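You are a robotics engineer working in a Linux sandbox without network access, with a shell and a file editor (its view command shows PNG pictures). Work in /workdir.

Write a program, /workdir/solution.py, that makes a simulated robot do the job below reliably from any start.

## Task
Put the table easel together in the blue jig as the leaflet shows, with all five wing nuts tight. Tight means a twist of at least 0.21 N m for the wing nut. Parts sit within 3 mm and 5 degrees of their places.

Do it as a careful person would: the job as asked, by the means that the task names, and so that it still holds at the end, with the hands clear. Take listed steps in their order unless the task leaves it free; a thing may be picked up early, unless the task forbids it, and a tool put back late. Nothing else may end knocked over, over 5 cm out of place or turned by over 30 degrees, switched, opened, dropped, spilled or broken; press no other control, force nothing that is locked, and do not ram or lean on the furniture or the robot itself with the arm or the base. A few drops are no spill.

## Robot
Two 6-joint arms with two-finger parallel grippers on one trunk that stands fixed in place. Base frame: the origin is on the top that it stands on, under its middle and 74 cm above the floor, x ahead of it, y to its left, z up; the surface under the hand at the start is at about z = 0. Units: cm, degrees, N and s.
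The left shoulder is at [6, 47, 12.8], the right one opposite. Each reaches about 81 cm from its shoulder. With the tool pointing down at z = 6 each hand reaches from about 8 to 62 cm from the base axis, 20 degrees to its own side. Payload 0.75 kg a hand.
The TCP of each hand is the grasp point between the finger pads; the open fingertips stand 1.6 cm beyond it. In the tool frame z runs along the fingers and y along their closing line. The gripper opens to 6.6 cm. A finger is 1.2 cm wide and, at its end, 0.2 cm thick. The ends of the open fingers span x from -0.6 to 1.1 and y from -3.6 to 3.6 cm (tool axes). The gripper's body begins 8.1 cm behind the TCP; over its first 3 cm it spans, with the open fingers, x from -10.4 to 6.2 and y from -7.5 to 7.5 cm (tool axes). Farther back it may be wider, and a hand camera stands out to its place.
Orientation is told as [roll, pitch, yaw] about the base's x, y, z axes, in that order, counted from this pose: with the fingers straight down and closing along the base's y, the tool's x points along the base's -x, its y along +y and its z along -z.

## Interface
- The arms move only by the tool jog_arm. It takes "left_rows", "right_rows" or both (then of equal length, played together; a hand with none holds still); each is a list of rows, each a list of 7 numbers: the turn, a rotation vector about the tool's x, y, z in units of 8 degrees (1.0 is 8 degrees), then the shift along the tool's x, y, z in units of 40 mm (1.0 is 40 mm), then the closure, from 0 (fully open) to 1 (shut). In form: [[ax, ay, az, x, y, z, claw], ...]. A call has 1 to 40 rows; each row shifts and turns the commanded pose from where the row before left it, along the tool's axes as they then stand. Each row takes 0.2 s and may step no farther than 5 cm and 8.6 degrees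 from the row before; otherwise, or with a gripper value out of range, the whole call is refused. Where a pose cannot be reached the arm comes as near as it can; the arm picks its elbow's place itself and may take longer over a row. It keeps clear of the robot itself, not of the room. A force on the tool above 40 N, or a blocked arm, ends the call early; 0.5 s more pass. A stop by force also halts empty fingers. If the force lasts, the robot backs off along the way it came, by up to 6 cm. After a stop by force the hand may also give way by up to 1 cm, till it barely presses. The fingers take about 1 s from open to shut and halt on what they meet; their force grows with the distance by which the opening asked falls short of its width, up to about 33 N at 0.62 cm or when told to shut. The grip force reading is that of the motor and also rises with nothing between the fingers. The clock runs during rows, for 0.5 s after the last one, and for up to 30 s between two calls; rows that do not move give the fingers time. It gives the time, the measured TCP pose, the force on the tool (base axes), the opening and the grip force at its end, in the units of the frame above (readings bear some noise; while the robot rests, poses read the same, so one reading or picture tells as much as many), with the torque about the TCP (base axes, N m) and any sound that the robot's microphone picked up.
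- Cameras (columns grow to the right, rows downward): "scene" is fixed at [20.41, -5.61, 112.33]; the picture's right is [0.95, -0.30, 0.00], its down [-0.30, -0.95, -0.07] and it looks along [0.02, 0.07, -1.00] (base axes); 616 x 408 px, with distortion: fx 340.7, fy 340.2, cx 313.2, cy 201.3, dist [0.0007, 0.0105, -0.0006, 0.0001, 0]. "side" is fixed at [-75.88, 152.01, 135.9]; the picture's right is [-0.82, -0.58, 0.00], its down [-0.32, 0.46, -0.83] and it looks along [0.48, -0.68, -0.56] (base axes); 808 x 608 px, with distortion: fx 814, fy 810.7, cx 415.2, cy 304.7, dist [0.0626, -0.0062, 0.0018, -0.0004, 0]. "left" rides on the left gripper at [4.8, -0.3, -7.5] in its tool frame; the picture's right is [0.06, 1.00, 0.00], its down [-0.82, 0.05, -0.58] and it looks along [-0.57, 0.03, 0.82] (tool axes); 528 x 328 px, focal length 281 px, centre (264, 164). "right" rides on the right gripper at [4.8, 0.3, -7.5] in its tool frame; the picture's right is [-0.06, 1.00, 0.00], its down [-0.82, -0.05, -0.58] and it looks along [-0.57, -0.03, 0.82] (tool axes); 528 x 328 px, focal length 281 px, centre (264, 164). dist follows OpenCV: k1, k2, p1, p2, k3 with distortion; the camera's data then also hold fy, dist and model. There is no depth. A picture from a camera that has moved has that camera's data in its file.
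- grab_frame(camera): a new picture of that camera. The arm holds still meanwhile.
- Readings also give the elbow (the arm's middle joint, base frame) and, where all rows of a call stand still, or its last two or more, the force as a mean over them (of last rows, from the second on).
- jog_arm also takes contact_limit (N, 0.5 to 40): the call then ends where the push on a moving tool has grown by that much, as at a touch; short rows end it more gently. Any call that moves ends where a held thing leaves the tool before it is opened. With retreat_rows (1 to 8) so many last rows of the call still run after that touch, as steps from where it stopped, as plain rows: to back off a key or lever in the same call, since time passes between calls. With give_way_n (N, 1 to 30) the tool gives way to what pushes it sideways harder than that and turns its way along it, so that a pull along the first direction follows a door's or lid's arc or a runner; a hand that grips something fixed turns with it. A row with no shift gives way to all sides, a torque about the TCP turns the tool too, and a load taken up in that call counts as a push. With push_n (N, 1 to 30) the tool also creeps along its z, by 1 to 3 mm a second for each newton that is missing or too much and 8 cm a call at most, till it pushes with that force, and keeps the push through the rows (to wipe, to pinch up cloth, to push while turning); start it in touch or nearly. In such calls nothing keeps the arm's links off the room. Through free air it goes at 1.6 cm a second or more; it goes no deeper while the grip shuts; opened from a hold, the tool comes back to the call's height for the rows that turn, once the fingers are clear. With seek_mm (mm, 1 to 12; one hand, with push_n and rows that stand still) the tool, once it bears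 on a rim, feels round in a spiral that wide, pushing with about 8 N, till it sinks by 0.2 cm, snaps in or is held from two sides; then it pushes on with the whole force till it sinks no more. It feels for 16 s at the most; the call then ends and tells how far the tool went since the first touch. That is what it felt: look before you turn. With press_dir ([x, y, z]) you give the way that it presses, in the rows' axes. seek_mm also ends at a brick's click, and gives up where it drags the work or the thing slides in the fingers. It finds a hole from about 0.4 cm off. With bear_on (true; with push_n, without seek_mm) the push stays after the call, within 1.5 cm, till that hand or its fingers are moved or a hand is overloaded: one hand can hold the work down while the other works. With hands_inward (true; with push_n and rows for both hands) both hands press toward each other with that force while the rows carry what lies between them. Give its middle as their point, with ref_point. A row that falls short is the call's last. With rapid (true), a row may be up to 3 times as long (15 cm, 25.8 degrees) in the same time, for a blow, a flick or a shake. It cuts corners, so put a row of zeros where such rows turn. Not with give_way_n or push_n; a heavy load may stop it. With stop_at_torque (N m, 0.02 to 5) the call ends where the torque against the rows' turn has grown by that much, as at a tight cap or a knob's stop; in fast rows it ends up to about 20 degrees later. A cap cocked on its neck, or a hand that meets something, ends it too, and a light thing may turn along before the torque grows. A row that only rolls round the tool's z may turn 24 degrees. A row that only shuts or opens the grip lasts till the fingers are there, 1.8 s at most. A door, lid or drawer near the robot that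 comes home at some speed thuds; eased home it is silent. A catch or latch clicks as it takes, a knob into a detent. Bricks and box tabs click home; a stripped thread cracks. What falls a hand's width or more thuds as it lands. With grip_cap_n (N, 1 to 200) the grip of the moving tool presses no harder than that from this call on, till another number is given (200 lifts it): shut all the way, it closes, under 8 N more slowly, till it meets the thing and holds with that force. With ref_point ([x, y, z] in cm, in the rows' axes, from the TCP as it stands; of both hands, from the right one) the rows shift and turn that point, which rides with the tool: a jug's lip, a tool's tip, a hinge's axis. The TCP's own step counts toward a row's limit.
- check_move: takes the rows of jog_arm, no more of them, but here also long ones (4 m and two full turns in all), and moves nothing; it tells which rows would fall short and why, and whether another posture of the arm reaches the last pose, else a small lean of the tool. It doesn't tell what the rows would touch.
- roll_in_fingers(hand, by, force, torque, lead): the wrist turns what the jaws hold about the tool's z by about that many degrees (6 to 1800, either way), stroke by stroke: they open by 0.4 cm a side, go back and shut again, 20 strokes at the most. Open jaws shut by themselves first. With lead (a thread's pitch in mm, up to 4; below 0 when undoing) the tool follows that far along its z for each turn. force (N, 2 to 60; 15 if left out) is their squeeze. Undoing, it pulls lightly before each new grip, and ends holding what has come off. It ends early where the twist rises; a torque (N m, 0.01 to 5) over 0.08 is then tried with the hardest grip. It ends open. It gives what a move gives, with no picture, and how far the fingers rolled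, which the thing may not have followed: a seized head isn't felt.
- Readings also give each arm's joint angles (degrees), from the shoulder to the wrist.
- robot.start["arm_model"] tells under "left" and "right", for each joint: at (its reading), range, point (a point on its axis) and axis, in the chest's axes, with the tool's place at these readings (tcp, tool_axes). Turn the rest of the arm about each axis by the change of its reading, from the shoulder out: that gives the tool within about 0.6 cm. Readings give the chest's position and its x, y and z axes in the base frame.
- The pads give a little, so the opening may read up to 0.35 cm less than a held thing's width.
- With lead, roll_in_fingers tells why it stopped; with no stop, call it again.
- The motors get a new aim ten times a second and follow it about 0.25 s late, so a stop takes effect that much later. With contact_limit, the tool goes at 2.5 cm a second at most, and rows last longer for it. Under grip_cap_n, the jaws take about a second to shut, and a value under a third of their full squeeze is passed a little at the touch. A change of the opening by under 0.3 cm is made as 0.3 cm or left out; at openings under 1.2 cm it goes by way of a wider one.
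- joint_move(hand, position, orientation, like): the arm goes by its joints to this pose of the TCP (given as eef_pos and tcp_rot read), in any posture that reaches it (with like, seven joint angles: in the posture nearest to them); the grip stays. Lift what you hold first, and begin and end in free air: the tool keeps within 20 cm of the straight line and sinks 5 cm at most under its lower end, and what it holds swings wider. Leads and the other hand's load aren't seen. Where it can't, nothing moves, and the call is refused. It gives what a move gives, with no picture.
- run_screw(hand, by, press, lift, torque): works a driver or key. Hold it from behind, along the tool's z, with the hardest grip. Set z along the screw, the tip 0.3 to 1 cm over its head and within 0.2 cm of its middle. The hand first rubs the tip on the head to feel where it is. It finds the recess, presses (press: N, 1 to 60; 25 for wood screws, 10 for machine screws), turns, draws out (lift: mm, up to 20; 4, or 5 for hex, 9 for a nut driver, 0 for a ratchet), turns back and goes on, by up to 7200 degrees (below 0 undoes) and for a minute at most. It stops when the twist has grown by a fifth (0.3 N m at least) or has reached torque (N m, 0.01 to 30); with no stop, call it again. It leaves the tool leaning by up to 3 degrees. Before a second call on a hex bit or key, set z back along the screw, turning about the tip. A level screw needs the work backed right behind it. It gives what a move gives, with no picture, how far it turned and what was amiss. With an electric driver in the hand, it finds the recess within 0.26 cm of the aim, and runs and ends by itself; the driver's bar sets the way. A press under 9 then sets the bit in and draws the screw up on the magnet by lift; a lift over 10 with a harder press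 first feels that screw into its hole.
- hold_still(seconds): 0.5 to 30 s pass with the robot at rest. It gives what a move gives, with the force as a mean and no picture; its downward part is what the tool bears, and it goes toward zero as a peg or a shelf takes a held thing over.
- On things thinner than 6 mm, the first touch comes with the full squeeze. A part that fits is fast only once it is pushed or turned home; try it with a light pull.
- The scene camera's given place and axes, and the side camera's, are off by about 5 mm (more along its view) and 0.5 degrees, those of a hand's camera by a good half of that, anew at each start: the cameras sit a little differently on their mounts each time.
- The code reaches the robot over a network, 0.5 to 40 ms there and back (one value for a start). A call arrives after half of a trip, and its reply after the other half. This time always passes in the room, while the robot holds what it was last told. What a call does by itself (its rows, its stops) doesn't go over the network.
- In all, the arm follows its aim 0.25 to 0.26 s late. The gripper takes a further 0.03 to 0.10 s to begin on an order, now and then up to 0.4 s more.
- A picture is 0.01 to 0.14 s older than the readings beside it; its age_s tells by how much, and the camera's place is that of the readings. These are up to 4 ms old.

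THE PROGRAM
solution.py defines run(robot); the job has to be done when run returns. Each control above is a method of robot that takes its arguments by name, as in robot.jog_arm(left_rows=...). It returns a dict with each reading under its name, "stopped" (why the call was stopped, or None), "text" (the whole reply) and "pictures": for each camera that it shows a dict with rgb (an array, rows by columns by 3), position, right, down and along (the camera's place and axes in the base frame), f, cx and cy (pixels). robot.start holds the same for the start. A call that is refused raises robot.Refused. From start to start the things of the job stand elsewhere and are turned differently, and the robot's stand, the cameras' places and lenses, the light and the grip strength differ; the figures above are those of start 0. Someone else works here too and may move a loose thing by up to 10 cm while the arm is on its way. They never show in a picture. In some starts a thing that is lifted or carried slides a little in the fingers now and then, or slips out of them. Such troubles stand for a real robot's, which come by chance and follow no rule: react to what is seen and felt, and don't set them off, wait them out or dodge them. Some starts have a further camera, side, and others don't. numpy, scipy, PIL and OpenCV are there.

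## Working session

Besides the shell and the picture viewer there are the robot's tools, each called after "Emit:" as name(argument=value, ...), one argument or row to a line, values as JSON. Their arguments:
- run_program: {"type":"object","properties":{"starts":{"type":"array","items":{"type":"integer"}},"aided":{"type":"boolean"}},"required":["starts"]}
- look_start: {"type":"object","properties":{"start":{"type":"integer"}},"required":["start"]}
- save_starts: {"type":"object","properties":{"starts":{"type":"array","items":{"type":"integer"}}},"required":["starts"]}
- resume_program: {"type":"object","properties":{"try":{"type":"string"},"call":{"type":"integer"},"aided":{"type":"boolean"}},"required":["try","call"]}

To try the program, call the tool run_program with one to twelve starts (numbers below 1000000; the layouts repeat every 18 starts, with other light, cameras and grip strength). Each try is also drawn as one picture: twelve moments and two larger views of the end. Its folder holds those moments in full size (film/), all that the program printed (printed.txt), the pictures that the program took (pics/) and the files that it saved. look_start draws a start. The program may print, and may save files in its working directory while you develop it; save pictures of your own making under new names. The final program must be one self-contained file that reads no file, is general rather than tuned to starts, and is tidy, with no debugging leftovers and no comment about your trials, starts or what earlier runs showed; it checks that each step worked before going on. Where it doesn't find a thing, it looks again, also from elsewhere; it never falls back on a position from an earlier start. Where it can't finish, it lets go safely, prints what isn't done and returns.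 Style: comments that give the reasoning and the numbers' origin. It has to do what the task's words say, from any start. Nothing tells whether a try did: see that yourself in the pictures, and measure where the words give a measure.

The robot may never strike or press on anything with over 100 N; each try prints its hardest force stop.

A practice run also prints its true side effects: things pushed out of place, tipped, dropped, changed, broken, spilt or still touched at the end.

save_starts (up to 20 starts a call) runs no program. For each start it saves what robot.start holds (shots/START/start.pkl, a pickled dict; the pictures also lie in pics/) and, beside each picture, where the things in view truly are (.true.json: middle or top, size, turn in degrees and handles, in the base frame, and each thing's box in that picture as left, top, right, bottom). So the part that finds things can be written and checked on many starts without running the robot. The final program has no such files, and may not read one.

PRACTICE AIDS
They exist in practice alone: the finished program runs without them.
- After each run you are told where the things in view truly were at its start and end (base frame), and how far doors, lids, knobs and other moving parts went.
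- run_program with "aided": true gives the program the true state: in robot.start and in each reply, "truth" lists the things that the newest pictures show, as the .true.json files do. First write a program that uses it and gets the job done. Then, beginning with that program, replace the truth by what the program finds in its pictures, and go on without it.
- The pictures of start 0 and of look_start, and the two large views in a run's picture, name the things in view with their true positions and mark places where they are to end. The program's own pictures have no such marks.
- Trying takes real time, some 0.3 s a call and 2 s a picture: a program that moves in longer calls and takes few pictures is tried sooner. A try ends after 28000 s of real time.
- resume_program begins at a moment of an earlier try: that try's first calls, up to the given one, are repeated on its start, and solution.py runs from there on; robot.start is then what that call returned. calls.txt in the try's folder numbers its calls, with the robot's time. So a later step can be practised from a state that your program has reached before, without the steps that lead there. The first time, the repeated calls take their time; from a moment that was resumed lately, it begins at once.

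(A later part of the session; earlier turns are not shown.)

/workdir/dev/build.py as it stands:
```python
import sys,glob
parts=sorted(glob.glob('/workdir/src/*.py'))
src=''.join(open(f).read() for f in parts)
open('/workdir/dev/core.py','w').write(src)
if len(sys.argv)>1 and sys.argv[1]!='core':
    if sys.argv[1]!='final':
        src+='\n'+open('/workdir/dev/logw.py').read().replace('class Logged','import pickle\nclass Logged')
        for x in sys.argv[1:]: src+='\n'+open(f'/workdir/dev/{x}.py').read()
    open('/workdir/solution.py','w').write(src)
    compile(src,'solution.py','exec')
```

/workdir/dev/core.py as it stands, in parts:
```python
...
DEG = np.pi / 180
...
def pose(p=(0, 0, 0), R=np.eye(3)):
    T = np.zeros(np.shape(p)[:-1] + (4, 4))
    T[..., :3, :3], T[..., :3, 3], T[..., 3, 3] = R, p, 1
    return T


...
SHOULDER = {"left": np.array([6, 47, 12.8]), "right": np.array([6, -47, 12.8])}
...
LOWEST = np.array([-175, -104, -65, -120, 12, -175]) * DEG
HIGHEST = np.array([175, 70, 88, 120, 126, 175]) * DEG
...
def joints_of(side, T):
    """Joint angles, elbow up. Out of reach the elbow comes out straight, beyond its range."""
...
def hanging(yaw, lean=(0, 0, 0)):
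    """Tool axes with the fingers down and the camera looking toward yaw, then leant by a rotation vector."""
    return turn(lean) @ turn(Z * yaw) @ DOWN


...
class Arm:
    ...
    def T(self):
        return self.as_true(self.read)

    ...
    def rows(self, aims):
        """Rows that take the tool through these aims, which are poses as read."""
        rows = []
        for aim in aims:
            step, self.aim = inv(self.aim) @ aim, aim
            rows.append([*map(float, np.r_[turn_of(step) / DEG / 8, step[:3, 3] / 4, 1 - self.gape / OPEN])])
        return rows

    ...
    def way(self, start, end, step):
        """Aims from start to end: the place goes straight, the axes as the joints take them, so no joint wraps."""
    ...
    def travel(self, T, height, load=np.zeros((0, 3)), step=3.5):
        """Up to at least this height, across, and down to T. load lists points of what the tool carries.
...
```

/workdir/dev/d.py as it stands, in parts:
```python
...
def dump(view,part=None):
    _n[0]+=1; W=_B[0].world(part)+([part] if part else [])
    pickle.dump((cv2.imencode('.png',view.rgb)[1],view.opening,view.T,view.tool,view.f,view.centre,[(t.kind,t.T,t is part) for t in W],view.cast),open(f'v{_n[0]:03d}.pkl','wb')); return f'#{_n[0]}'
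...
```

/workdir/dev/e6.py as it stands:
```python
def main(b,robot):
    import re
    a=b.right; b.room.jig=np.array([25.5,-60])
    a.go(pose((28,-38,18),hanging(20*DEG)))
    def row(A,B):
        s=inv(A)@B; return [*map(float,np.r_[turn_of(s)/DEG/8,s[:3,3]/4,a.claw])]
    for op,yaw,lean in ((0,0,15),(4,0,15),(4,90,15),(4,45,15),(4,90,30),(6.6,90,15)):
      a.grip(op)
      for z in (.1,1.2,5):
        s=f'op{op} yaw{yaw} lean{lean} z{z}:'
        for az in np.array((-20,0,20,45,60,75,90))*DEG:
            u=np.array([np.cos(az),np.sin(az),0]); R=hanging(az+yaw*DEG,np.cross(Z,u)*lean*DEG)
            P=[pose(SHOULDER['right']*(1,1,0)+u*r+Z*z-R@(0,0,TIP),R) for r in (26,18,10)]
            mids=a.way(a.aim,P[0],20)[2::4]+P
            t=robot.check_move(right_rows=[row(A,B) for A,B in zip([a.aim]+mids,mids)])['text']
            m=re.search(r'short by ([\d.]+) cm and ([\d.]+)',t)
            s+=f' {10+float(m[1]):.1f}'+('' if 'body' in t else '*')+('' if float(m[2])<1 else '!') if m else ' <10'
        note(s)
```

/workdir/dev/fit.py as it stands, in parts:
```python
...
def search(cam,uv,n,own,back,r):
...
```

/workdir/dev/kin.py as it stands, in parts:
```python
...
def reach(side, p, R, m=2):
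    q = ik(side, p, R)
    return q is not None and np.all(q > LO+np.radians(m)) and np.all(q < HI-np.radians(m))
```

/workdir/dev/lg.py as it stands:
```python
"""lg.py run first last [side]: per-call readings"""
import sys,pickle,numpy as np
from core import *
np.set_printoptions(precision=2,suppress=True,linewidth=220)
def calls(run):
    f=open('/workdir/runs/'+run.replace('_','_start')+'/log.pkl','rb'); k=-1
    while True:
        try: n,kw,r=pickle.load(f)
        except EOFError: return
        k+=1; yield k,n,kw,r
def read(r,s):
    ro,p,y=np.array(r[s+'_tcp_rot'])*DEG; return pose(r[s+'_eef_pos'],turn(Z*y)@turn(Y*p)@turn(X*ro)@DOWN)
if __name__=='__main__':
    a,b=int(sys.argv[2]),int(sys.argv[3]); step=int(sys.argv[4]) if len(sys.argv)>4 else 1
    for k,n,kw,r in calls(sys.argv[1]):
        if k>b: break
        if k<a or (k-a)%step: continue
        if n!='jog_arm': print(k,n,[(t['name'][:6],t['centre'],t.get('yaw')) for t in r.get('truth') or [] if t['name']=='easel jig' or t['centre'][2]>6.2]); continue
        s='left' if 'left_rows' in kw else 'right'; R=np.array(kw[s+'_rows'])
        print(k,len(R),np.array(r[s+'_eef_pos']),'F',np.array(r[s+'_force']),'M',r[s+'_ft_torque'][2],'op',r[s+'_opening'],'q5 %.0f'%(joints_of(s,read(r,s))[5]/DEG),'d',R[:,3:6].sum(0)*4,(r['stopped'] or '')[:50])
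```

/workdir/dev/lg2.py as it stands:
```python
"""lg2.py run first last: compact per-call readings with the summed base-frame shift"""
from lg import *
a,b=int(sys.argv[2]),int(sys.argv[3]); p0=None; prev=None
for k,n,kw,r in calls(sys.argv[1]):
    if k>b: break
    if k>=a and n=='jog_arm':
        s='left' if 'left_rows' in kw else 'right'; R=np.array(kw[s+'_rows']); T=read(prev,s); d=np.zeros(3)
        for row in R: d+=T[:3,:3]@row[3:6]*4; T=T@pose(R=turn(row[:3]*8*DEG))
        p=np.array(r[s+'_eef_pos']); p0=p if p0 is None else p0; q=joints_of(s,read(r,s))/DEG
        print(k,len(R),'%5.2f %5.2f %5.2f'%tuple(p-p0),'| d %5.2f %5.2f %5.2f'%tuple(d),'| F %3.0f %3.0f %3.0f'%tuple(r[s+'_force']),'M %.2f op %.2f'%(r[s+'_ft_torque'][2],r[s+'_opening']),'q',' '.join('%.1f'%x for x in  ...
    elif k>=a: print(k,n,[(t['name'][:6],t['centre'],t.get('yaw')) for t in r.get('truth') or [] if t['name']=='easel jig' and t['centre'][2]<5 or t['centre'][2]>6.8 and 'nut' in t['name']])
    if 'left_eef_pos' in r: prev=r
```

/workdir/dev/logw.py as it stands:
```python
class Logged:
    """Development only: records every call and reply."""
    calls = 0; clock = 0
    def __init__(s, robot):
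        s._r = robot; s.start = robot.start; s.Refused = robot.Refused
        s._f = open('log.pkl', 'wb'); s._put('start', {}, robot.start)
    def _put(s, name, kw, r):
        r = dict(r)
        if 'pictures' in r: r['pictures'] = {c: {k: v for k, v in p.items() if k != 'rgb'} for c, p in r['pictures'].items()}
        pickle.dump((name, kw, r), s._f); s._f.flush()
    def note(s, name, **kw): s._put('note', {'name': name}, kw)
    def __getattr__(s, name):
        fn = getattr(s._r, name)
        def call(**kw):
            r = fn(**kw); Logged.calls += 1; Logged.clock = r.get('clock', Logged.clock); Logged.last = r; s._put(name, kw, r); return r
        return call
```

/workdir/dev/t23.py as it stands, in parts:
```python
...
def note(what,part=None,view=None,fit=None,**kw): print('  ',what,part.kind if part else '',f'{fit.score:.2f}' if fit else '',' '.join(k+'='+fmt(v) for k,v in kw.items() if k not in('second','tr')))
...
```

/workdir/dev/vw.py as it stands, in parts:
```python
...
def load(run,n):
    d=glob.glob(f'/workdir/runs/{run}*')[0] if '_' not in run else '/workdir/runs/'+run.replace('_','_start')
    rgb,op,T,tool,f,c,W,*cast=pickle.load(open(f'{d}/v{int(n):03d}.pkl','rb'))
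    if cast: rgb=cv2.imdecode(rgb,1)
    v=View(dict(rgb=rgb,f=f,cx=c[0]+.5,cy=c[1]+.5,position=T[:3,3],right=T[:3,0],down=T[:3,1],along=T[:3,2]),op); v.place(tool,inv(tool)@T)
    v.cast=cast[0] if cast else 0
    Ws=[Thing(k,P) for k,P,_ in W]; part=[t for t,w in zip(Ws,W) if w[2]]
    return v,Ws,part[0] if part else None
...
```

```bash
cd /workdir/runs; for s in 11 14; do echo == $s; sed -n '/CHECKPOINT 7/,$p' 027_start$s/notes.txt | grep -v "held nut\|aside\|hover nut\|\] jig \|\] lumps" | cut -c1-200 | head -56; done
```

```text
== 11
[514|648s] CHECKPOINT 7 
[518|657s] nut? nut #62 rating=2.49 score=0.74 rest=0.08 p=40.63,-31.72,1.64 tilt=115.01 roll=-0.02 tr=[40.2,-31.5,1.6]y85.0t115
[518|657s] shift nut arm=right cost=0.09 at=0.33,0.98,0.29 lean=0.00 then=0.00 rest=115.01 to=38.00,-30.00,1.64 w=1.93 open=3.73
[538|680s] gripped nut short=0.01 opening=1.24 miss=-0.08,-0.20,-0.02,-0.51,0.15,0.08 pressed=0.54 F=15.40
[549|696s] laid nut short=0.06 pressed=0.00 opening=1.20 F=3.00
[555|707s] nut? nut #65 rating=-1.00 score=0.00 rest=1.41 p=38.40,-31.07,2.42 tilt=75.00 roll=56.77 tr=None
[555|707s] TROUBLE step=the ledge's right nut why=the nut has rolled away
[568|733s] nut? nut #67 rating=-0.08 score=0.17 rest=0.00 p=37.79,7.56,4.13 tilt=120.35 roll=59.09 tr=None
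[572|744s] nut? nut #69 rating=0.54 score=0.38 rest=1.34 p=45.39,-4.19,2.10 tilt=115.00 roll=-0.01 tr=None
[577|758s] nut? nut #71 rating=0.05 score=0.20 rest=0.18 p=40.99,-11.09,5.66 tilt=58.25 roll=55.87 tr=None
[581|769s] nut? nut #73 rating=0.86 score=0.57 rest=0.34 p=37.32,-4.82,4.68 tilt=0.02 roll=-0.02 tr=[36.4,-4.0,2.5]y87.0t0
[585|779s] nut? nut #75 rating=1.47 score=0.85 rest=0.01 p=36.85,-4.22,5.76 tilt=0.02 roll=-0.02 tr=[36.4,-4.0,2.5]y87.0t0
[585|779s] plan nut arm=right cost=0.55 at=0.05,0.00,1.72 lean=3.98 then=4.00 rest=0.00 to=21.97,-11.02,7.58 w=1.36 open=2.56
[587|785s] TROUBLE step=the ledge's right nut why=the nut is no longer where it was
[599|808s] nut? nut #78 rating=1.43 score=0.84 rest=0.03 p=36.82,-4.23,5.76 tilt=0.02 roll=-0.02 tr=[36.4,-4.0,2.5]y87.0t0
[599|808s] plan nut arm=right cost=1.57 at=0.18,0.00,1.68 lean=7.02 then=7.00 rest=0.00 to=21.97,-11.02,7.58 w=1.36 open=2.56
[601|814s] TROUBLE step=the ledge's right nut why=the nut is no longer where it was
[613|839s] nut? nut #81 rating=1.54 score=0.92 rest=0.04 p=36.83,-4.25,5.76 tilt=0.02 roll=-0.01 tr=[36.4,-4.0,2.5]y87.0t0
[613|839s] plan nut arm=right cost=1.55 at=0.05,0.00,1.72 lean=3.99 then=4.00 rest=0.00 to=21.97,-11.02,7.58 w=1.36 open=2.56
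[615|844s] TROUBLE step=the ledge's right nut why=the nut is no longer where it was
[627|868s] nut? nut #84 rating=1.56 score=0.95 rest=0.07 p=36.84,-4.24,5.76 tilt=0.02 roll=-0.02 tr=[36.4,-4.0,2.5]y87.0t0
[627|868s] plan nut arm=right cost=1.57 at=-0.18,0.00,1.68 lean=6.98 then=7.00 rest=0.00 to=21.97,-11.02,7.58 w=1.36 open=2.56
[629|878s] TROUBLE step=the ledge's right nut why=the nut is no longer where it was
[641|900s] nut? nut #87 rating=1.45 score=0.84 rest=0.01 p=36.85,-4.21,5.76 tilt=0.06 roll=-0.01 tr=[36.4,-4.0,2.5]y87.0t0
[641|900s] plan nut arm=right cost=2.57 at=0.18,0.00,1.68 lean=7.01 then=7.00 rest=0.00 to=21.97,-11.02,7.58 w=1.36 open=2.56
[643|906s] TROUBLE step=the ledge's right nut why=the nut is no longer where it was
[655|930s] nut? nut #90 rating=1.49 score=0.83 rest=0.01 p=36.83,-4.22,5.76 tilt=0.04 roll=-0.02 tr=[36.4,-4.0,2.5]y87.0t0
[655|930s] plan nut arm=right cost=2.75 at=-0.05,0.00,1.72 lean=4.02 then=4.00 rest=0.00 to=21.97,-11.02,7.58 w=1.36 open=2.16
[657|940s] TROUBLE step=the ledge's right nut why=the nut is no longer where it was
[657|940s] GAVE UP step=the ledge's right nut
[663|953s] nut? nut #93 rating=-1.01 score=0.00 rest=1.38 p=36.83,-35.10,2.63 tilt=105.00 roll=56.77 tr=None
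[667|964s] nut? nut #95 rating=2.51 score=0.75 rest=0.08 p=33.57,-37.23,1.63 tilt=114.96 roll=-0.02 tr=[33.2,-37.1,1.6]y129.0t115
[667|964s] shift nut arm=right cost=2.61 at=-0.00,1.37,1.48 lean=30.00 then=52.96 rest=32.00 to=34.00,-34.00,2.21 w=3.20 open=4.40
[687|988s] gripped nut short=0.08 opening=3.08 miss=0.08,-0.16,-0.08,-0.39,0.10,-0.31 pressed=0.36 F=15.40
[700|1006s] laid nut short=0.09 pressed=0.00 opening=3.08 F=3.90
[706|1018s] nut? nut #98 rating=2.51 score=0.86 rest=0.01 p=33.58,-33.38,1.98 tilt=0.07 roll=0.01 tr=[33.2,-33.2,2.0]y31.0t0
[706|1018s] plan nut arm=right cost=0.00 at=0.10,0.00,1.67 lean=0.07 then=0.00 rest=0.00 to=39.97,-7.80,7.58 w=1.36 open=3.16
[725|1040s] gripped nut short=-0.03 opening=1.24 miss=-0.29,0.24,0.01,-0.19,0.48,0.15 pressed=0.46 F=20.60
[752|1068s] lowered nut short=0.01 miss=-0.07,-0.03,-0.01,-0.29,0.71,0.17 force=7.00,7.80,10.60 pressed=0.30
[757|1075s] stroke k=0 st=None p=-0.14,-0.03,-0.13 M=0.02 F=2.50 op=1.56 q5=164.74
[767|1111s] stroke k=5 st=None p=0.02,0.14,-0.14 M=0.02 F=1.20 op=1.40 q5=164.19
[777|1147s] stroke k=10 st=None p=-0.05,0.25,0.19 M=0.06 F=0.00 op=1.32 q5=164.12
[783|1171s] stroke k=13 st=stopped in row 6 (right hand): p=0.70,-1.10,-0.18 M=0.00 F=1.70 op=1.54 q5=47.14
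[796|1195s] stroke k=15 st=None p=0.93,-0.81,0.22 M=-0.02 F=1.80 op=1.52 q5=164.22
[806|1230s] stroke k=20 st=None p=-0.02,-0.01,-0.08 M=-0.03 F=-1.40 op=1.52 q5=164.17
[808|1238s] TROUBLE step=the head rail's right nut why=the nut does not get tight
[820|1260s] nut? nut #105 rating=1.96 score=0.20 rest=0.48 p=32.50,-5.26,2.43 tilt=78.96 roll=13.85 tr=None
[824|1271s] nut? nut #107 rating=1.93 score=0.25 rest=0.63 p=27.51,-8.32,6.43 tilt=74.36 roll=42.31 tr=None
[828|1281s] nut? nut #109 rating=1.82 score=0.56 rest=0.28 p=29.12,-8.05,7.03 tilt=76.78 roll=42.36 tr=None
[828|1281s] shift nut arm=right cost=4.70 at=-1.65,3.56,0.14 lean=15.00 then=15.00 rest=76.78 to=30.00,-24.00,2.20 w=2.16 open=3.36
[830|1288s] TROUBLE step=the head rail's right nut why=the nut is no longer where it was
[842|1310s] nut? nut #112 rating=2.28 score=0.25 rest=0.13 p=32.59,-5.51,2.26 tilt=94.81 roll=14.75 tr=None
[846|1321s] nut? nut #114 rating=2.16 score=0.26 rest=0.11 p=32.11,-5.48,2.27 tilt=91.63 roll=19.00 tr=None
[850|1332s] nut? nut #116 rating=2.18 score=0.26 rest=0.07 p=32.11,-5.50,2.30 tilt=91.40 roll=21.12 tr=None
[854|1342s] nut? nut #118 rating=2.22 score=0.25 rest=0.26 p=32.15,-5.78,2.51 tilt=93.79 roll=29.14 tr=None
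[858|1353s] nut? nut #120 rating=2.01 score=0.22 rest=0.24 p=32.49,-5.40,2.38 tilt=82.93 roll=14.77 tr=None
== 14
[703|807s] CHECKPOINT 7 
[707|815s] nut? nut #70 rating=2.43 score=0.88 rest=0.08 p=17.90,-25.47,0.88 tilt=0.01 roll=0.01 tr=[17.4,-25.8,0.9]y5.0t0
[707|815s] plan nut arm=right cost=2.50 at=0.10,0.00,1.67 lean=0.01 then=0.00 rest=0.00 to=16.88,-15.48,7.58 w=1.36 open=2.16
[727|839s] gripped nut short=-0.06 opening=1.79 miss=0.06,0.17,0.03,-0.24,0.33,0.16 pressed=0.50 F=0.00
[727|839s] TROUBLE step=the ledge's right nut why=the fingers did not close on the nut
[738|861s] TROUBLE step=the ledge's right nut why=the right arm was stopped: out of reach
[750|886s] nut? nut #73 rating=2.64 score=0.86 rest=0.08 p=19.56,-46.80,1.63 tilt=114.99 roll=-0.01 tr=[18.7,-47.4,1.6]y45.0t115
[750|886s] shift nut arm=right cost=1.48 at=0.81,0.85,0.35 lean=30.00 then=30.00 rest=114.99 to=34.00,-38.00,1.63 w=1.93 open=3.73
[751|892s] TROUBLE step=the ledge's right nut why=the right arm was stopped: out of reach
[763|914s] nut? nut #75 rating=2.48 score=0.60 rest=0.00 p=25.15,-48.06,1.63 tilt=115.01 roll=-0.03 tr=[24.3,-48.7,1.6]y-127.0t115
[763|914s] shift nut arm=right cost=0.38 at=0.33,0.98,0.29 lean=0.00 then=0.00 rest=115.01 to=30.00,-46.00,1.63 w=1.93 open=3.73
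[783|941s] gripped nut short=-0.01 opening=3.74 miss=-0.08,0.02,-0.00,0.14,0.19,-0.25 pressed=0.49 F=4.60
[798|960s] laid nut short=0.11 pressed=0.36 opening=1.17 F=20.20
[804|971s] nut? nut #78 rating=2.62 score=0.80 rest=0.08 p=30.10,-46.23,1.63 tilt=114.99 roll=0.06 tr=[29.2,-46.9,1.6]y-3.0t115
[804|971s] shift nut arm=right cost=0.28 at=0.33,0.98,0.29 lean=0.00 then=0.00 rest=114.99 to=34.00,-38.00,1.63 w=1.93 open=3.73
[824|999s] gripped nut short=0.04 opening=1.19 miss=-0.22,-0.47,-0.03,-0.03,0.68,-0.43 pressed=0.34 F=17.70
[839|1016s] laid nut short=0.12 pressed=0.37 opening=1.12 F=18.10
[845|1027s] nut? nut #81 rating=-1.01 score=0.00 rest=1.41 p=34.38,-39.09,2.42 tilt=75.00 roll=56.77 tr=None
[845|1027s] TROUBLE step=the ledge's right nut why=the nut has rolled away
[857|1049s] nut? nut #83 rating=-0.58 score=0.03 rest=0.24 p=31.95,4.80,3.21 tilt=119.58 roll=49.93 tr=None
[861|1059s] nut? nut #85 rating=0.02 score=0.13 rest=0.90 p=37.32,-9.21,4.34 tilt=107.17 roll=54.74 tr=None
[865|1070s] nut? nut #87 rating=0.18 score=0.24 rest=0.80 p=35.29,-15.48,5.52 tilt=47.31 roll=19.22 tr=None
[869|1080s] nut? nut #89 rating=0.75 score=0.75 rest=0.46 p=29.33,-13.10,7.21 tilt=41.88 roll=20.75 tr=None
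[873|1091s] nut? nut #91 rating=1.87 score=0.79 rest=0.04 p=39.05,-13.96,2.48 tilt=0.03 roll=0.02 tr=[38.7,-14.7,2.5]y83.0t0
[873|1091s] shift nut arm=right cost=0.48 at=0.00,0.33,1.67 lean=0.00 then=0.03 rest=0.00 to=34.00,-32.00,1.98 w=3.20 open=5.00
[892|1114s] gripped nut short=0.13 opening=3.06 miss=-0.06,-0.15,-0.11,-0.03,0.51,-0.19 pressed=0.31 F=8.80
[905|1130s] laid nut short=0.09 pressed=0.05 opening=2.92 F=7.90
[911|1143s] nut? nut #94 rating=2.50 score=0.88 rest=0.08 p=34.24,-32.08,1.98 tilt=0.02 roll=-0.01 tr=[33.6,-32.7,2.0]y-1.0t0
[911|1143s] plan nut arm=right cost=0.00 at=0.10,0.00,1.67 lean=0.02 then=0.00 rest=0.00 to=16.88,-15.48,7.58 w=1.36 open=3.16
[930|1165s] gripped nut short=0.08 opening=1.24 miss=0.04,-0.38,-0.06,0.01,0.45,-0.24 pressed=0.31 F=9.00
[955|1190s] lowered nut short=0.06 miss=-0.01,-0.07,-0.06,-0.25,0.21,0.20 force=-0.80,-0.30,14.30 pressed=0.33
[960|1195s] stroke k=0 st=None p=0.02,-0.01,-0.28 M=0.04 F=3.60 op=1.55 q5=165.37
[970|1230s] stroke k=5 st=None p=-0.00,-0.09,0.05 M=-0.02 F=-0.20 op=1.48 q5=164.58
[980|1265s] stroke k=10 st=None p=0.04,-0.05,-0.06 M=0.08 F=0.90 op=1.36 q5=164.55
[984|1279s] stroke k=12 st=stopped in row 10 (right hand) p=0.05,-0.12,-0.03 M=-0.06 F=0.90 op=1.39 q5=135.33
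[988|1284s] tight k=12 M=0.43 p=-0.04,-0.12,-0.03
[994|1295s] placed nut 0.79/125 #101 off=0.06 gap=-0.05,-0.03,0.03,0.13,-0.30,-2.17 second=#100 tr=[16.5,-15.6,7.0]y-37.0t0
[994|1295s] CHECKPOINT 8 
[999|1308s] nut? nut #102 rating=-0.98 score=0.03 rest=1.44 p=34.80,8.17,3.00 tilt=105.31 roll=56.35 tr=None
[1004|1322s] nut? nut #104 rating=0.22 score=0.23 rest=1.38 p=44.55,-6.99,1.47 tilt=89.66 roll=62.06 tr=None
[1008|1334s] nut? nut #106 rating=-1.02 score=0.00 rest=1.41 p=31.51,-42.61,2.62 tilt=105.00 roll=56.77 tr=None
[1012|1345s] nut? nut #108 rating=-0.85 score=0.00 rest=0.03 p=38.47,-42.25,2.42 tilt=73.25 roll=56.75 tr=None
[1016|1357s] nut? nut #110 rating=2.52 score=0.77 rest=0.15 p=40.52,-49.13,1.81 tilt=125.66 roll=6.11 tr=[39.6,-49.9,1.6]y-66.0t120
[1016|1357s] shift nut arm=right cost=3.74 at=0.10,-1.25,1.32 lean=30.00 then=56.92 rest=39.00 to=34.00,-36.00,2.22 w=3.20 open=5.00
[1036|1395s] gripped nut short=0.23 opening=3.08 miss=-0.16,-0.36,-0.25,-0.61,0.00,0.47 pressed=0.26 F=8.50
[1050|1414s] laid nut short=0.10 pressed=0.29 opening=3.08 F=9.50
[1056|1425s] nut? nut #113 rating=2.51 score=0.85 rest=0.04 p=33.94,-35.68,1.99 tilt=0.07 roll=-0.02 tr=[33.3,-36.4,2.0]y10.0t0
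[1056|1425s] plan nut arm=right cost=0.00 at=0.10,0.00,1.67 lean=0.07 then=0.00 rest=0.00 to=34.81,-11.92,7.58 w=1.36 open=3.16
[1075|1448s] gripped nut short=0.05 opening=1.26 miss=-0.08,0.18,-0.03,-0.06,0.42,0.51 pressed=0.28 F=18.00
[1101|1474s] lowered nut short=0.14 miss=0.01,-0.00,-0.14,0.14,0.13,0.01 force=-2.60,-3.00,9.70 pressed=0.41
[1106|1479s] stroke k=0 st=None p=-0.06,0.06,-0.25 M=-0.02 F=1.30 op=1.46 q5=164.74
[1116|1514s] stroke k=5 st=None p=-0.00,0.01,-0.02 M=0.03 F=1.40 op=1.39 q5=163.92
[1126|1549s] stroke k=10 st=None p=-0.01,0.04,-0.06 M=0.05 F=2.00 op=1.62 q5=164.10
[1130|1563s] stroke k=12 st=stopped in row 10 (right hand) p=-0.21,0.01,0.03 M=-0.01 F=0.70 op=1.29 q5=120.66
[1135|1569s] tight k=12 M=0.58 p=0.12,-0.20,0.02
[1141|1580s] placed nut 0.78/126 #120 off=0.04 gap=0.03,0.02,0.01,0.17,0.01,-1.21 second=#119 tr=[34.6,-12.4,7.0]y-46.0t0
```

```bash
cd /workdir/dev; cat > stops.py <<'E'
from lg import *
import re
for run in sys.argv[1:]:
    n=0
    for k,name,kw,r in calls(run):
        t=r.get('text','')
        if name=='jog_arm' and ('out of reach' in t or (r['stopped'] and 'torque' not in r['stopped'] and 'twist' not in r['stopped'] and 'left the tool' not in r['stopped'])):
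            s='left' if 'left_rows' in kw else 'right'; T=read(r,s)
            m=re.search(r'[^.\n]*out of reach[^\n]*',t)
            print(run,k,s,len(kw[s+'_rows']),T[:3,3],'q',(joints_of(s,T)/DEG).round(),'op',r[s+'_opening'],(r['stopped'] or m.group(0))[:330]); n+=1
            if n>=7: break
E
python stops.py 027_14 027_0 027_11 026_14 026_6 026_13; python lg2.py 027_14 724 729;  python lg2.py 027_14 781 785
```

```text
027_14 727 right 1 [ 18.19 -26.85   1.59] q [61. -4. 51. -3. 46. 57.] op 1.79 stopped in row 1 (right hand): the force on the tool passed its limit at 44 N (the readings are from after the stop); the commanded pose is now the measured one
027_14 738 right 24 [ 14.83 -34.64   9.38] q [ 52. -27.  53.   2.  74. -91.] op 6.6 right hand out of reach, approached as far as the arm can: row 23 (row 23: the arm would meet the robot's body; short by 1.4 cm and 0.0 degrees)
027_14 751 right 13 [ 20.54 -47.02   8.36] q [ 21. -12.  50. -15.  83. -19.] op 3.69 right hand out of reach, approached as far as the arm can: row 12 (row 12: the arm would meet the robot's body; short by 0.6 cm and 0.0 degrees)
027_14 783 right 1 [ 24.23 -49.17   2.77] q [ -4. -16.  59.  -3.  49. 124.] op 3.74 stopped in row 1 (right hand): the force on the tool passed its limit at 41 N (the readings are from after the stop); the commanded pose is now the measured one
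027_14 1280 right 20 [ 32.98 -29.75   9.8 ] q [32. -4. 30.  1. 60.  1.] op 1.26 stopped in row 19 (right hand): the force on the tool passed its limit at 46 N (the readings are from after the stop); the commanded pose is now the measured one
027_14 2207 right 15 [ 37.29 -19.84  30.57] q [ 39.  24. -49.   6. 125.  57.] op 6.54 right hand out of reach, approached as far as the arm can: row 14 (row 14: joint 5 at its end (1 is at the shoulder); short by 0.3 cm and 1.0 degrees)
027_14 2247 right 2 [ 10.81 -32.23   5.87] q [103. -12.  56. -25.  73. -26.] op 3.71 stopped in row 2 (right hand): the force on the tool passed its limit at 40 N (the readings are from after the stop); the commanded pose is now the measured one
027_0 701 right 1 [ 21.93 -11.53   8.44] q [ 65.  13.  11.   2.  70. 136.] op 4.44 right hand out of reach, approached as far as the arm can: row 1 (row 1: the arm can't take that pose from this posture; short by 0.0 cm and 3.0 degrees)
027_0 822 right 1 [40.11 -8.26  8.42] q [ 48.  38. -30.   1.  85. 124.] op 4.42 right hand out of reach, approached as far as the arm can: row 1 (row 1: the arm can't take that pose from this posture; short by 0.0 cm and 4.0 degrees)
027_0 851 right 1 [ 33.33 -45.88   2.76] q [  2.  -1.  44.   1.  48. -62.] op 3.36 stopped in row 1 (right hand): the force on the tool passed its limit at 49 N (the readings are from after the stop); the commanded pose is now the measured one
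027_0 2284 right 12 [27.71 -1.91 26.11] q [ 68.  44. -76. -11. 124. -57.] op 6.58 right hand out of reach, approached as far as the arm can: row 11 (row 11: joint 5 at its end (1 is at the shoulder); short by 0.3 cm and 3.0 degrees)
027_0 2300 right 17 [38.78  2.01 14.99] q [ 54.  55. -73.   7. 101. -31.] op 6.58 right hand out of reach, approached as far as the arm can: row 13 (row 13: the arm is stretched; short by 0.4 cm and 4.0 degrees)
027_0 3044 right 17 [ 25.79 -35.25  23.31] q [ 34. -32.  29.  -4.  82. -37.] op 6.58 stopped in row 7 (right hand): the arm was blocked; the commanded pose is now the measured one
027_11 2883 right 15 [ 22.17 -36.68  22.65] q [ 41. -29.  29.  -9.  95. -28.] op 6.6 stopped in row 7 (right hand): the arm was blocked (upper arm on something outside); the commanded pose is now the measured one
724 2  0.00  0.00  0.00 | d  0.00 -0.00 -0.14 | F   1   1   6 M -0.02 op 2.12 q 61.1 -4.1 50.3 -3.5 46.3 56.7 
725 2  0.00  0.02  0.00 | d  0.00 -0.00 -0.25 | F  -0  -0  18 M -0.07 op 2.18 q 61.1 -4.1 50.3 -3.5 46.3 56.7 
726 2  0.00  0.04  0.00 | d  0.00 -0.00 -0.25 | F  -3  -1  28 M -0.05 op 2.23 q 61.1 -4.1 50.3 -3.5 46.2 56.8 
727 1 -0.06 -0.20  0.03 | d  0.00  0.00  0.00 | F  -3  -5   0 M -0.04 op 1.79 q 61.0 -4.5 50.7 -3.5 46.4 56.8 stopped in row 1 (ri
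728 1 -0.10  0.00  0.12 | d  0.00  0.00  0.00 | F  -2   1   2 M -0.02 op 2.94 q 61.3 -4.5 50.5 -3.4 46.4 57.0 
729 6 -0.19 -0.36  2.61 | d  0.00 -0.00  2.99 | F  -0  -0  -7 M 0.06 op 2.99 q 61.3 -8.4 48.3 -3.4 53.6 56.6 
781 2  0.00  0.00  0.00 | d  0.00  0.00 -0.25 | F  -4  -1  24 M -0.05 op 3.76 q -4.0 -16.1 59.5 -3.4 49.4 123.8 
782 2  0.06 -0.02  0.00 | d -0.00  0.00 -0.25 | F  -9   1  38 M 0.00 op 3.83 q -4.0 -16.0 59.4 -3.4 49.3 123.8 
783 1  0.03  0.00  0.01 | d  0.00  0.00  0.00 | F   1   1   5 M 0.08 op 3.74 q -4.0 -16.1 59.4 -3.4 49.4 123.8 stopped in row 1 (ri
784 6 -0.27  0.00  2.67 | d  0.00  0.00  3.00 | F   1  -1  -6 M 0.07 op 1.21 q -4.0 -21.0 56.9 -3.1 57.3 123.3 
785 26  5.46  2.25  2.11 | d  5.21  2.32 -1.09 | F   2   0   4 M -0.02 op 1.19 q 2.5 -9.5 47.8 -3.3 54.3 4.7 
```

```bash
cd /workdir/dev; python - <<'E'
from lg import *
for k,name,kw,r in calls('027_14'):
    if k in (738,): print(k,list(r.keys())); print(r['text'][:1500])
    if k>740: break
import glob
for d in sorted(glob.glob('/workdir/runs/0[01]*')):
    try:
        for k,name,kw,r in calls(d.split('/')[-1].replace('_start','_')):
            if name in('check_move','joint_move'): print(d,k,name,{a:(b if a[-4:]!='rows' else len(b)) for a,b in kw.items()},r.get('text','')[:500]); break
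    except Exception as e: pass
E
python lg2.py 027_14 736 741; python lg2.py 027_0 3043 3045; python lg2.py 027_11 2882 2884
```

```text
738 ['stopped', 'text', 'clock', 'left_eef_pos', 'left_tcp_rot', 'left_force', 'left_ft_torque', 'left_opening', 'left_grip_force', 'left_joint angles', 'left_elbow', 'right_eef_pos', 'right_tcp_rot', 'right_force', 'right_ft_torque', 'right_opening', 'right_grip_force', 'right_joint angles', 'right_elbow', 'right hand out of reach, approached as far as the arm can', "right joints allow a turn about the tool's z of", 'chest position', 'chest axes', 'stops so far', 'truth', 'pictures']
clock: 860.8
left_eef_pos: [31.02, 35.36, 23.89]
left_tcp_rot: [2.8, -1.8, -25.0]
left_force: [-0.1, -0.3, -0.3]
left_ft_torque: [-0.02, 0.0, 0.03]
left_opening: 6.58
left_grip_force: 0.1
left_joint angles: [27.0, -16.8, 0.0, 105.7, -2.9, 89.5, 2.0]
left_elbow: [3.3, 48.39, 43.22]
right_eef_pos: [14.83, -34.64, 9.38]
right_tcp_rot: [10.4, -1.8, 142.0]
right_force: [-1.1, 1.0, 3.7]
right_ft_torque: [-0.22, 0.05, 0.06]
right_opening: 6.6
right_grip_force: 0.0
right_joint angles: [52.1, -26.7, 0.0, 142.9, 1.8, 74.1, -90.8]
right_elbow: [0.98, -53.41, 42.3]
right hand out of reach, approached as far as the arm can: row 23 (row 23: the arm would meet the robot's body; short by 1.4 cm and 0.0 degrees)
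right joints allow a turn about the tool's z of: [260.0, -80.0]
chest position: [0.01, -0.01, 12.8]
chest axes: [[1.0, 0.0, 0.0], [0.0, 1.0, 0.0], [0.0, 0.0, 1.0]]
stops so far: 1, the hardest at 44 N
736 20  0.00  0.00  0.00 | d -10.16 -6.39 -23.67 | F  -0  -0   5 M 0.03 op 6.60 q 94.1 -25.0 55.0 -9.2 70.3 94.8 
737 grab_frame []
738 24  6.92 -3.06  1.31 | d  6.90 -3.10 -0.13 | F  -1   1   4 M 0.06 op 6.60 q 52.1 -26.7 53.0 1.9 74.1 -90.7 
739 1  6.92 -3.06  1.30 | d  0.00  0.00  0.00 | F   0   1   4 M 0.06 op 6.60 q 52.1 -26.7 53.0 1.9 74.1 -90.7 
740 6  6.75 -3.28  3.79 | d -0.00 -0.00  3.00 | F   0   1  -6 M 0.03 op 6.60 q 51.9 -29.0 49.5 1.9 80.8 -91.0 
741 24 17.94 20.77 22.43 | d 10.94 24.29 18.13 | F  -5 -10  -8 M -0.03 op 6.60 q 57.7 15.6 -35.6 8.1 112.3 58.8 
3043 grab_frame [('wing n', [22.7, -14.3, 7.0], -21.0), ('wing n', [39.0, -2.3, 7.6], 85.0), ('wing n', [40.0, -8.2, 7.0], 154.0)]
3044 17  0.00  0.00  0.00 | d  5.48 45.32 -9.63 | F   3   1   1 M 0.02 op 6.58 q 34.5 -32.1 29.3 -4.4 81.6 -37.0 stopped in row 7 (ri
3045 1 -0.02 -0.23  0.05 | d  0.00  0.00  0.00 | F   3   2   0 M 0.01 op 6.58 q 33.8 -32.3 29.3 -4.2 81.9 -37.7 
2882 grab_frame []
2883 15  0.00  0.00  0.00 | d -4.33 33.83 -19.99 | F   1   1  -3 M 0.03 op 6.60 q 41.5 -29.4 28.5 -8.6 95.3 -27.8 stopped in row 7 (ri
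2884 1 -0.04 -0.05  0.02 | d  0.00  0.00  0.00 | F   1   1  -6 M 0.01 op 6.60 q 41.4 -29.4 28.5 -8.6 95.5 -28.0 
```

```bash
cd /workdir/runs; for d in 026_* 027_*; do echo "$d picks=$(grep -c 'gripped' $d/notes.txt): $(grep -n 'gripped\|left the tool\|no longer where' $d/notes.txt | awk '/gripped/{n++} /left the tool/{printf "SLIP@%d ", n} /no longer/{printf "moved@%d ", n}' | cut -c1-150)"; done; sed -n '/CHECKPOINT 9/,$p' 027_start0/notes.txt | grep "TROUBLE\|GAVE\|CHECK" | cut -c1-170; sed -n '/CHECKPOINT 9/,$p' 027_start14/notes.txt | grep -v "held nut\|aside\|hover nut\|\] jig \|\] lumps" | cut -c1-200 | head -24
```

```text
026_start0 picks=12: moved@1 moved@2 
026_start11 picks=8: moved@8 moved@8 
026_start13 picks=13: 
026_start14 picks=9: moved@2 
026_start6 picks=11: moved@11 
026_start7 picks=0: 
027_start0 picks=17: SLIP@2 moved@2 SLIP@7 moved@17 moved@17 moved@17 moved@17 moved@17 
027_start11 picks=11: moved@1 moved@9 moved@9 moved@9 moved@9 moved@9 moved@9 moved@11 moved@11 moved@11 moved@11 moved@11 moved@11 moved@11 moved@11 moved@11 moved@11 move
027_start14 picks=20: moved@20 moved@20 moved@20 moved@20 
027_start7 picks=8: SLIP@1 
[827|1169s] CHECKPOINT 9 
[999|1516s] TROUBLE step=the middle nut why=the nut does not get tight
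[1237|2101s] TROUBLE step=the middle nut why=no nut is to be seen
[1357|2395s] TROUBLE step=the middle nut why=the nut is no longer where it was
[1561|2882s] TROUBLE step=the middle nut why=the nut is no longer where it was
[1733|3277s] TROUBLE step=the middle nut why=no hand can take the nut as it lies
[1971|3864s] TROUBLE step=the middle nut why=no nut is to be seen
[2188|4398s] TROUBLE step=the middle nut why=no hand can take the nut as it lies
[2188|4398s] GAVE UP step=the middle nut
[2284|4637s] TROUBLE step=the ledge's left nut why=the right arm was stopped: out of reach
[2285|4638s] TROUBLE step=the ledge's left nut why=the right arm refused a move: row 1 steps farther than a row can; nothing moved
[2300|4669s] TROUBLE step=the ledge's left nut why=the right arm was stopped: out of reach
[2301|4670s] TROUBLE step=the ledge's left nut why=the right arm refused a move: row 1 steps farther than a row can; nothing moved
[2345|4774s] TROUBLE step=the ledge's left nut why=no hand can take the nut as it lies
[2373|4839s] TROUBLE step=the ledge's left nut why=no hand can take the nut as it lies
[2515|5187s] TROUBLE step=the ledge's left nut why=no hand can take the nut as it lies
[2515|5187s] GAVE UP step=the ledge's left nut
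[2746|5766s] TROUBLE step=the head rail's left nut why=no nut is to be seen
[2986|6367s] TROUBLE step=the head rail's left nut why=the nut is no longer where it was
[3044|6500s] TROUBLE step=the head rail's left nut why=the right arm was stopped: stopped in row 7 (right hand): the arm was blocked; the commanded pose is now the m
[3284|7104s] TROUBLE step=the head rail's left nut why=no nut is to be seen
[3517|7685s] TROUBLE step=the head rail's left nut why=the nut is no longer where it was
[3756|8274s] TROUBLE step=the head rail's left nut why=no nut is to be seen
[3967|8771s] TROUBLE step=the head rail's left nut why=the nut is no longer where it was
[3967|8771s] GAVE UP step=the head rail's left nut
[1141|1580s] CHECKPOINT 9 
[1145|1592s] nut? nut #121 rating=2.68 score=0.90 rest=0.12 p=19.55,-46.88,1.64 tilt=114.99 roll=-0.03 tr=[18.7,-47.4,1.6]y45.0t115
[1145|1592s] shift nut arm=right cost=2.12 at=0.24,1.15,0.22 lean=30.00 then=30.00 rest=114.99 to=34.00,-38.00,1.64 w=1.93 open=3.73
[1169|1624s] gripped nut short=0.03 opening=0.95 miss=-0.81,-0.23,-0.03,0.21,-0.35,-0.37 pressed=0.25 F=15.30
[1184|1643s] laid nut short=0.09 pressed=0.17 opening=0.92 F=8.00
[1190|1653s] nut? nut #124 rating=2.45 score=0.63 rest=0.04 p=34.30,-37.13,1.65 tilt=113.93 roll=-0.11 tr=[33.6,-37.8,1.6]y-151.0t115
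[1190|1653s] shift nut arm=right cost=2.13 at=-0.00,-1.37,1.41 lean=25.00 then=56.93 rest=32.00 to=34.00,-34.00,2.22 w=3.20 open=5.00
[1209|1676s] gripped nut short=0.09 opening=3.08 miss=0.06,0.05,-0.08,0.05,0.13,-0.44 pressed=0.27 F=12.30
[1224|1697s] laid nut short=0.15 pressed=0.33 opening=3.08 F=10.40
[1230|1708s] nut? nut #127 rating=2.55 score=0.89 rest=0.12 p=33.64,-33.49,1.99 tilt=0.01 roll=0.01 tr=[33.0,-34.2,2.0]y29.0t0
[1230|1708s] plan nut arm=right cost=0.00 at=0.10,0.00,1.67 lean=0.01 then=0.00 rest=0.00 to=34.69,-5.92,8.18 w=1.36 open=3.16
[1250|1732s] gripped nut short=0.04 opening=1.24 miss=-0.07,-0.11,-0.05,-0.24,0.60,-0.07 pressed=0.49 F=20.20
[1276|1758s] lowered nut short=0.21 miss=-0.09,-0.04,-0.21,-0.32,0.44,-0.11 force=6.10,7.10,8.50 pressed=0.29
[1277|1758s] TROUBLE step=the middle nut why=the nut does not sit in the fingers as it should
[1292|1785s] nut? nut #135 rating=-0.14 score=0.11 rest=0.08 p=22.41,-14.63,7.82 tilt=118.32 roll=61.60 tr=None
[1296|1796s] nut? nut #137 rating=2.13 score=0.13 rest=0.49 p=30.46,-15.38,2.51 tilt=88.25 roll=30.52 tr=None
[1300|1806s] nut? nut #139 rating=2.14 score=0.19 rest=0.42 p=16.69,-20.56,2.17 tilt=107.43 roll=29.05 tr=None
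[1304|1817s] nut? nut #141 rating=-0.71 score=0.00 rest=1.38 p=9.28,-12.80,1.52 tilt=105.00 roll=56.77 tr=None
[1308|1830s] nut? nut #143 rating=0.68 score=0.03 rest=0.05 p=28.32,-29.44,2.77 tilt=134.66 roll=43.69 tr=None
[1312|1839s] nut? nut #145 rating=2.18 score=0.19 rest=0.55 p=25.71,-19.13,2.28 tilt=89.75 roll=15.68 tr=None
[1316|1850s] nut? nut #147 rating=1.74 score=0.06 rest=0.15 p=30.92,-15.46,2.13 tilt=115.01 roll=-0.00 tr=None
[1320|1861s] nut? nut #149 rating=1.68 score=0.00 rest=0.61 p=25.40,-11.67,2.48 tilt=75.00 roll=28.88 tr=None
[1324|1872s] nut? nut #151 rating=0.49 score=0.05 rest=0.20 p=20.34,-26.21,1.48 tilt=96.22 roll=59.72 tr=None
[1328|1883s] nut? nut #153 rating=0.56 score=0.08 rest=2.80 p=8.19,-26.61,1.29 tilt=57.33 roll=53.52 tr=None
```

```bash
cd /workdir/dev; cat dry.py; python - <<'E'
import json,glob
for n in range(18):
    T={}
    for f in glob.glob(f'/workdir/shots/{n}/pics/000_*.true.json'):
        for t in json.load(open(f))['things']: T[t['name'],tuple(t['centre'])]=t
    b=[t for t in T.values() if t['name']=='rail board']
    print(n,'board',[(t['centre'][:2],t['yaw']) for t in b],' '.join('(%.0f,%.0f,%.1f y%d t%d)'%(*t['centre'],t['yaw'],t['tilt']) for t in T.values() if t['name']=='wing nut'))
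E
```

```text
"""offline planning check with true layouts"""
import os,sys,json,pickle,time
os.environ['OMP_NUM_THREADS']='1'; os.chdir('/tmp')
exec(open('/workdir/dev/core.py').read()); exec(open('/workdir/dev/logw.py').read()); exec(open('/workdir/dev/d.py').read())
cv2.setNumThreads(1)
OUT=[]
def note(what,part=None,view=None,fit=None,**kw):
    if what=='plan': OUT.append(f"{part.kind[:3]}:{kw['arm'][0]}{kw['cost']:.1f}/{kw['lean']:.0f}")
    elif what=='shift': OUT.append(f"({kw['arm'][0]}{kw['cost']:.1f} w{kw['w']:.1f} {kw['lean']:.0f}>{kw['then']:.0f} r{kw['rest']:.0f}@{kw['to'][0]:.0f},{kw['to'][1]:.0f})")
    elif what=='route': OUT.append(f"!{kw['faults']}{kw['why']}")
def make(n):
    class Rb: start=pickle.load(open(f'/workdir/shots/{n}/start.pkl','rb'))
    b=Job(Rb); T=layout_truth(n)
    j=[t for t in T if t['name']=='easel jig'][0]; b.jig=Thing('jig',level(*j['centre'][:2],0)); b.room.jig=b.jig.T[:2,3]
    th=true_things(T,b.jig.T); b.boards=[t for t in th if 'board' in t.kind]; b.loose=[t for t in th if 'board' not in t.kind]
    for t in b.loose:
        if t.kind=='washer': t.T=level(*t.T[:3,3],heading((bd:=[x for x in b.boards if x.kind=='rail board'][0]).T[:3,0])); bd.T=moved(bd.T,(t.middle-app(bd.T,STAND))*(1,1,0))
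        if t.kind=='nut': t.T=raised(t.T,-Relief(b.boards).headroom(t.corners))
    return b
def one(n):
    b=make(n); t0=time.time(); OUT.clear()
    def locate(kind,avoid):
        P=[t for t in b.loose if t.kind==kind]
        if not P: raise KeyError(kind)
        return min(P,key=lambda t:norm(t.middle-b.jig.middle)+100*sum(norm(t.middle-p)<2 for p in avoid))
    for a in b.arms:
        def follow(aims,a=a): a.aim=a.read=aims[-1]
        a.follow=follow
    def pick(part,hold):
        a=b.use(hold.arm); a.gape=hold.opening; a.travel(raised(part.T@hold.G,4.5),CARRY+3); b.forget(part); b.hold=hold; a.gape=0
    def lay(goal):
        b.carry(raised(goal,2)); p=b.part; p.T=goal; b.loose.append(p)
        if tilt(goal)<45: p.T=level(*p.T[:2,3],p.corners[:,2].min(),heading(p.T[:3,0]))
        elif p.kind=='nut':
            z=p.corners[:,2].min(); p.T=level(*p.T[:3,3],heading(p.T[:3,0]))@pose(R=turn(X*115*DEG*np.sign(goal[2,1]))); p.T=raised(p.T,z-p.corners[:,2].min())
    def inspect(arm,seat): b.part.T=b.jig.T@seat; b.built.append(b.part)
    b.locate=locate; b.pick=pick; b.lay=lay; b.examine=lambda p:p; b.locate_washer=lambda:b.part; b.set_down=lambda s,d:b.carry(raised(b.jig.T@s,d+2.6)); b.let_go=lambda l:None; b.inspect=inspect; b.screw=lambda a,t:0
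    for name,step,*args in b.steps():
        try: step(*args)
        except (Trouble,KeyError) as e:
            OUT.append(f'<<{e}>>')
            if b.part in b.loose: OUT.append(str(b.part.middle.round(1))+f't{tilt(b.part.T):.0f}'); b.forget(b.part)
    return f'{n} '+' '.join(OUT)+f' {time.time()-t0:.0f}s'
if __name__=='__main__':
    from multiprocessing import Pool
    for s in Pool(2).imap(one,[int(x) for x in sys.argv[1:]] or range(18)): print(s,flush=True)
0 board [([33.0, -34.1], -90.0)] (18,-38,0.5 y-100 t115) (27,-46,0.9 y-134 t74) (41,-26,1.6 y7 t115) (33,-46,1.0 y153 t64) (46,-35,1.6 y20 t123)
1 board [([33.0, -34.1], -90.0)] (16,-36,0.5 y141 t115) (46,-33,1.6 y-51 t115) (26,-43,1.6 y-43 t115) (45,-46,0.9 y94 t88) (44,-26,1.6 y-22 t115)
2 board [([38.0, -39.1], -90.0)] (20,-34,0.5 y-169 t115) (50,-52,0.9 y-148 t0) (48,-41,1.6 y-179 t115) (29,-43,1.6 y-114 t115) (49,-24,0.5 y32 t115)
3 board [([38.5, -37.8], -91.0)] (22,-33,0.5 y76 t115) (51,-48,1.6 y-36 t115) (32,-46,1.6 y-74 t115) (39,-44,1.6 y-19 t115) (51,-35,1.6 y-20 t115)
4 board [([38.0, -34.1], -90.0)] (23,-27,0.9 y55 t75) (37,-38,1.6 y10 t115) (38,-44,1.6 y52 t115) (43,-45,1.4 y67 t139) (47,-44,1.6 y106 t115)
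5 board [([32.1, -34.2], -94.0)] (13,-36,0.5 y-159 t115) (36,-43,1.6 y62 t115) (26,-39,1.6 y-174 t115) (45,-44,1.6 y-50 t115) (24,-44,1.6 y-118 t115)
6 board [([33.9, -34.3], -89.0)] (20,-37,1.6 y-55 t122) (38,-37,1.6 y-159 t115) (34,-44,1.6 y-55 t115) (47,-32,1.6 y45 t123) (39,-42,1.6 y-47 t115)
7 board [([39.3, -38.7], -92.0)] (20,-32,0.5 y-93 t115) (29,-44,1.6 y-154 t115) (30,-49,1.6 y157 t115) (44,-48,1.6 y165 t115) (39,-47,1.6 y117 t115)
8 board [([33.2, -33.8], -85.0)] (18,-35,0.9 y50 t75) (24,-45,1.6 y23 t118) (41,-43,1.6 y-158 t115) (46,-38,1.6 y-110 t115) (28,-36,1.6 y-34 t115)
9 board [([28.0, -39.1], -90.0)] (16,-36,1.6 y94 t115) (34,-42,1.6 y63 t115) (32,-48,1.6 y-110 t115) (24,-42,1.6 y-119 t115) (39,-41,1.6 y126 t115)
10 board [([28.0, -39.1], -90.0)] (13,-34,0.9 y74 t0) (24,-49,1.6 y167 t115) (40,-40,1.6 y-151 t115) (33,-42,1.6 y166 t115) (19,-32,1.6 y-107 t115)
11 board [([33.2, -31.4], -89.0)] (18,-36,0.9 y86 t0) (26,-38,1.6 y159 t115) (33,-37,1.6 y129 t115) (36,-42,1.6 y68 t119) (40,-32,1.6 y85 t115)
12 board [([33.1, -35.0], -82.0)] (14,-34,0.5 y89 t115) (29,-37,1.6 y144 t115) (35,-37,1.6 y-39 t115) (40,-36,1.6 y-27 t115) (45,-36,1.6 y-146 t115)
13 board [([37.4, -35.3], -90.0)] (24,-33,1.6 y-46 t119) (29,-39,1.6 y108 t115) (50,-44,1.6 y-114 t115) (51,-34,1.6 y-137 t115) (42,-37,1.6 y15 t115)
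14 board [([28.0, -39.1], -90.0)] (10,-32,0.5 y-41 t115) (18,-47,1.6 y44 t115) (39,-50,1.6 y-69 t118) (24,-48,1.6 y-128 t115) (17,-26,0.9 y5 t0)
15 board [([38.0, -31.9], -88.0)] (23,-29,1.0 y102 t62) (46,-33,1.6 y33 t115) (30,-28,1.6 y133 t115) (28,-43,1.6 y28 t120) (42,-44,0.8 y114 t81)
16 board [([38.2, -39.3], -89.0)] (18,-41,0.5 y55 t115) (35,-47,1.6 y105 t115) (29,-26,0.9 y-9 t0) (43,-49,1.6 y-37 t115) (49,-35,1.6 y-26 t115)
17 board [([37.1, -32.2], -90.0)] (18,-33,0.5 y175 t115) (28,-45,0.5 y17 t115) (33,-35,2.0 y-50 t0) (37,-41,2.0 y-30 t0) (51,-30,1.6 y-126 t115)
```

```bash
cd /workdir/dev; cat > e8.py <<'E'
def main(b,robot):
    n=int(os.getcwd().split('start')[-1].split('_')[0]); rng=np.random.default_rng(n); a=b.right; out=[]
    a.gape=(6.6,3.6)[n%2]; a.travel(pose((30,-38,20),hanging(20*DEG)),20); t0=time.time()
    while len(out)<420 and time.time()-t0<200:
        az=rng.uniform(-30,100)*DEG; o=np.array([np.cos(az),np.sin(az),0]); z=rng.choice([1.7,2.8,4.5,7,9,12])
        d=rng.uniform(0,2*np.pi); R=hanging(az+rng.uniform(-165,165)*DEG,np.array([np.cos(d),np.sin(d),0])*rng.choice([0,10,20,30,40])*DEG)
        A,B=(pose(SHOULDER['right']*(1,1,0)+o*r+Z*z,R) for r in (27,8))
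        q=joints_of('right',np.array([A,pose(SHOULDER['right']*(1,1,0)+o*15+Z*z,R)]))
        if (q<LOWEST+3*DEG).any() or (q>HIGHEST-3*DEG).any(): continue
        keep=a.aim; rows=a.rows(a.way(a.aim,A,100)[::3]+[A,B]); a.aim=keep
        try: t=robot._r.check_move(right_rows=rows)['text']
        except robot.Refused as e: t='REF '+str(e)
        out.append((A,B,len(rows),a.gape,t))
    pickle.dump(out,open('probe.pkl','wb'))
    for x in out[:3]: note('t',n=x[2],text=x[4][:600])
E
python build.py d e8
```

```text
(no output)
```

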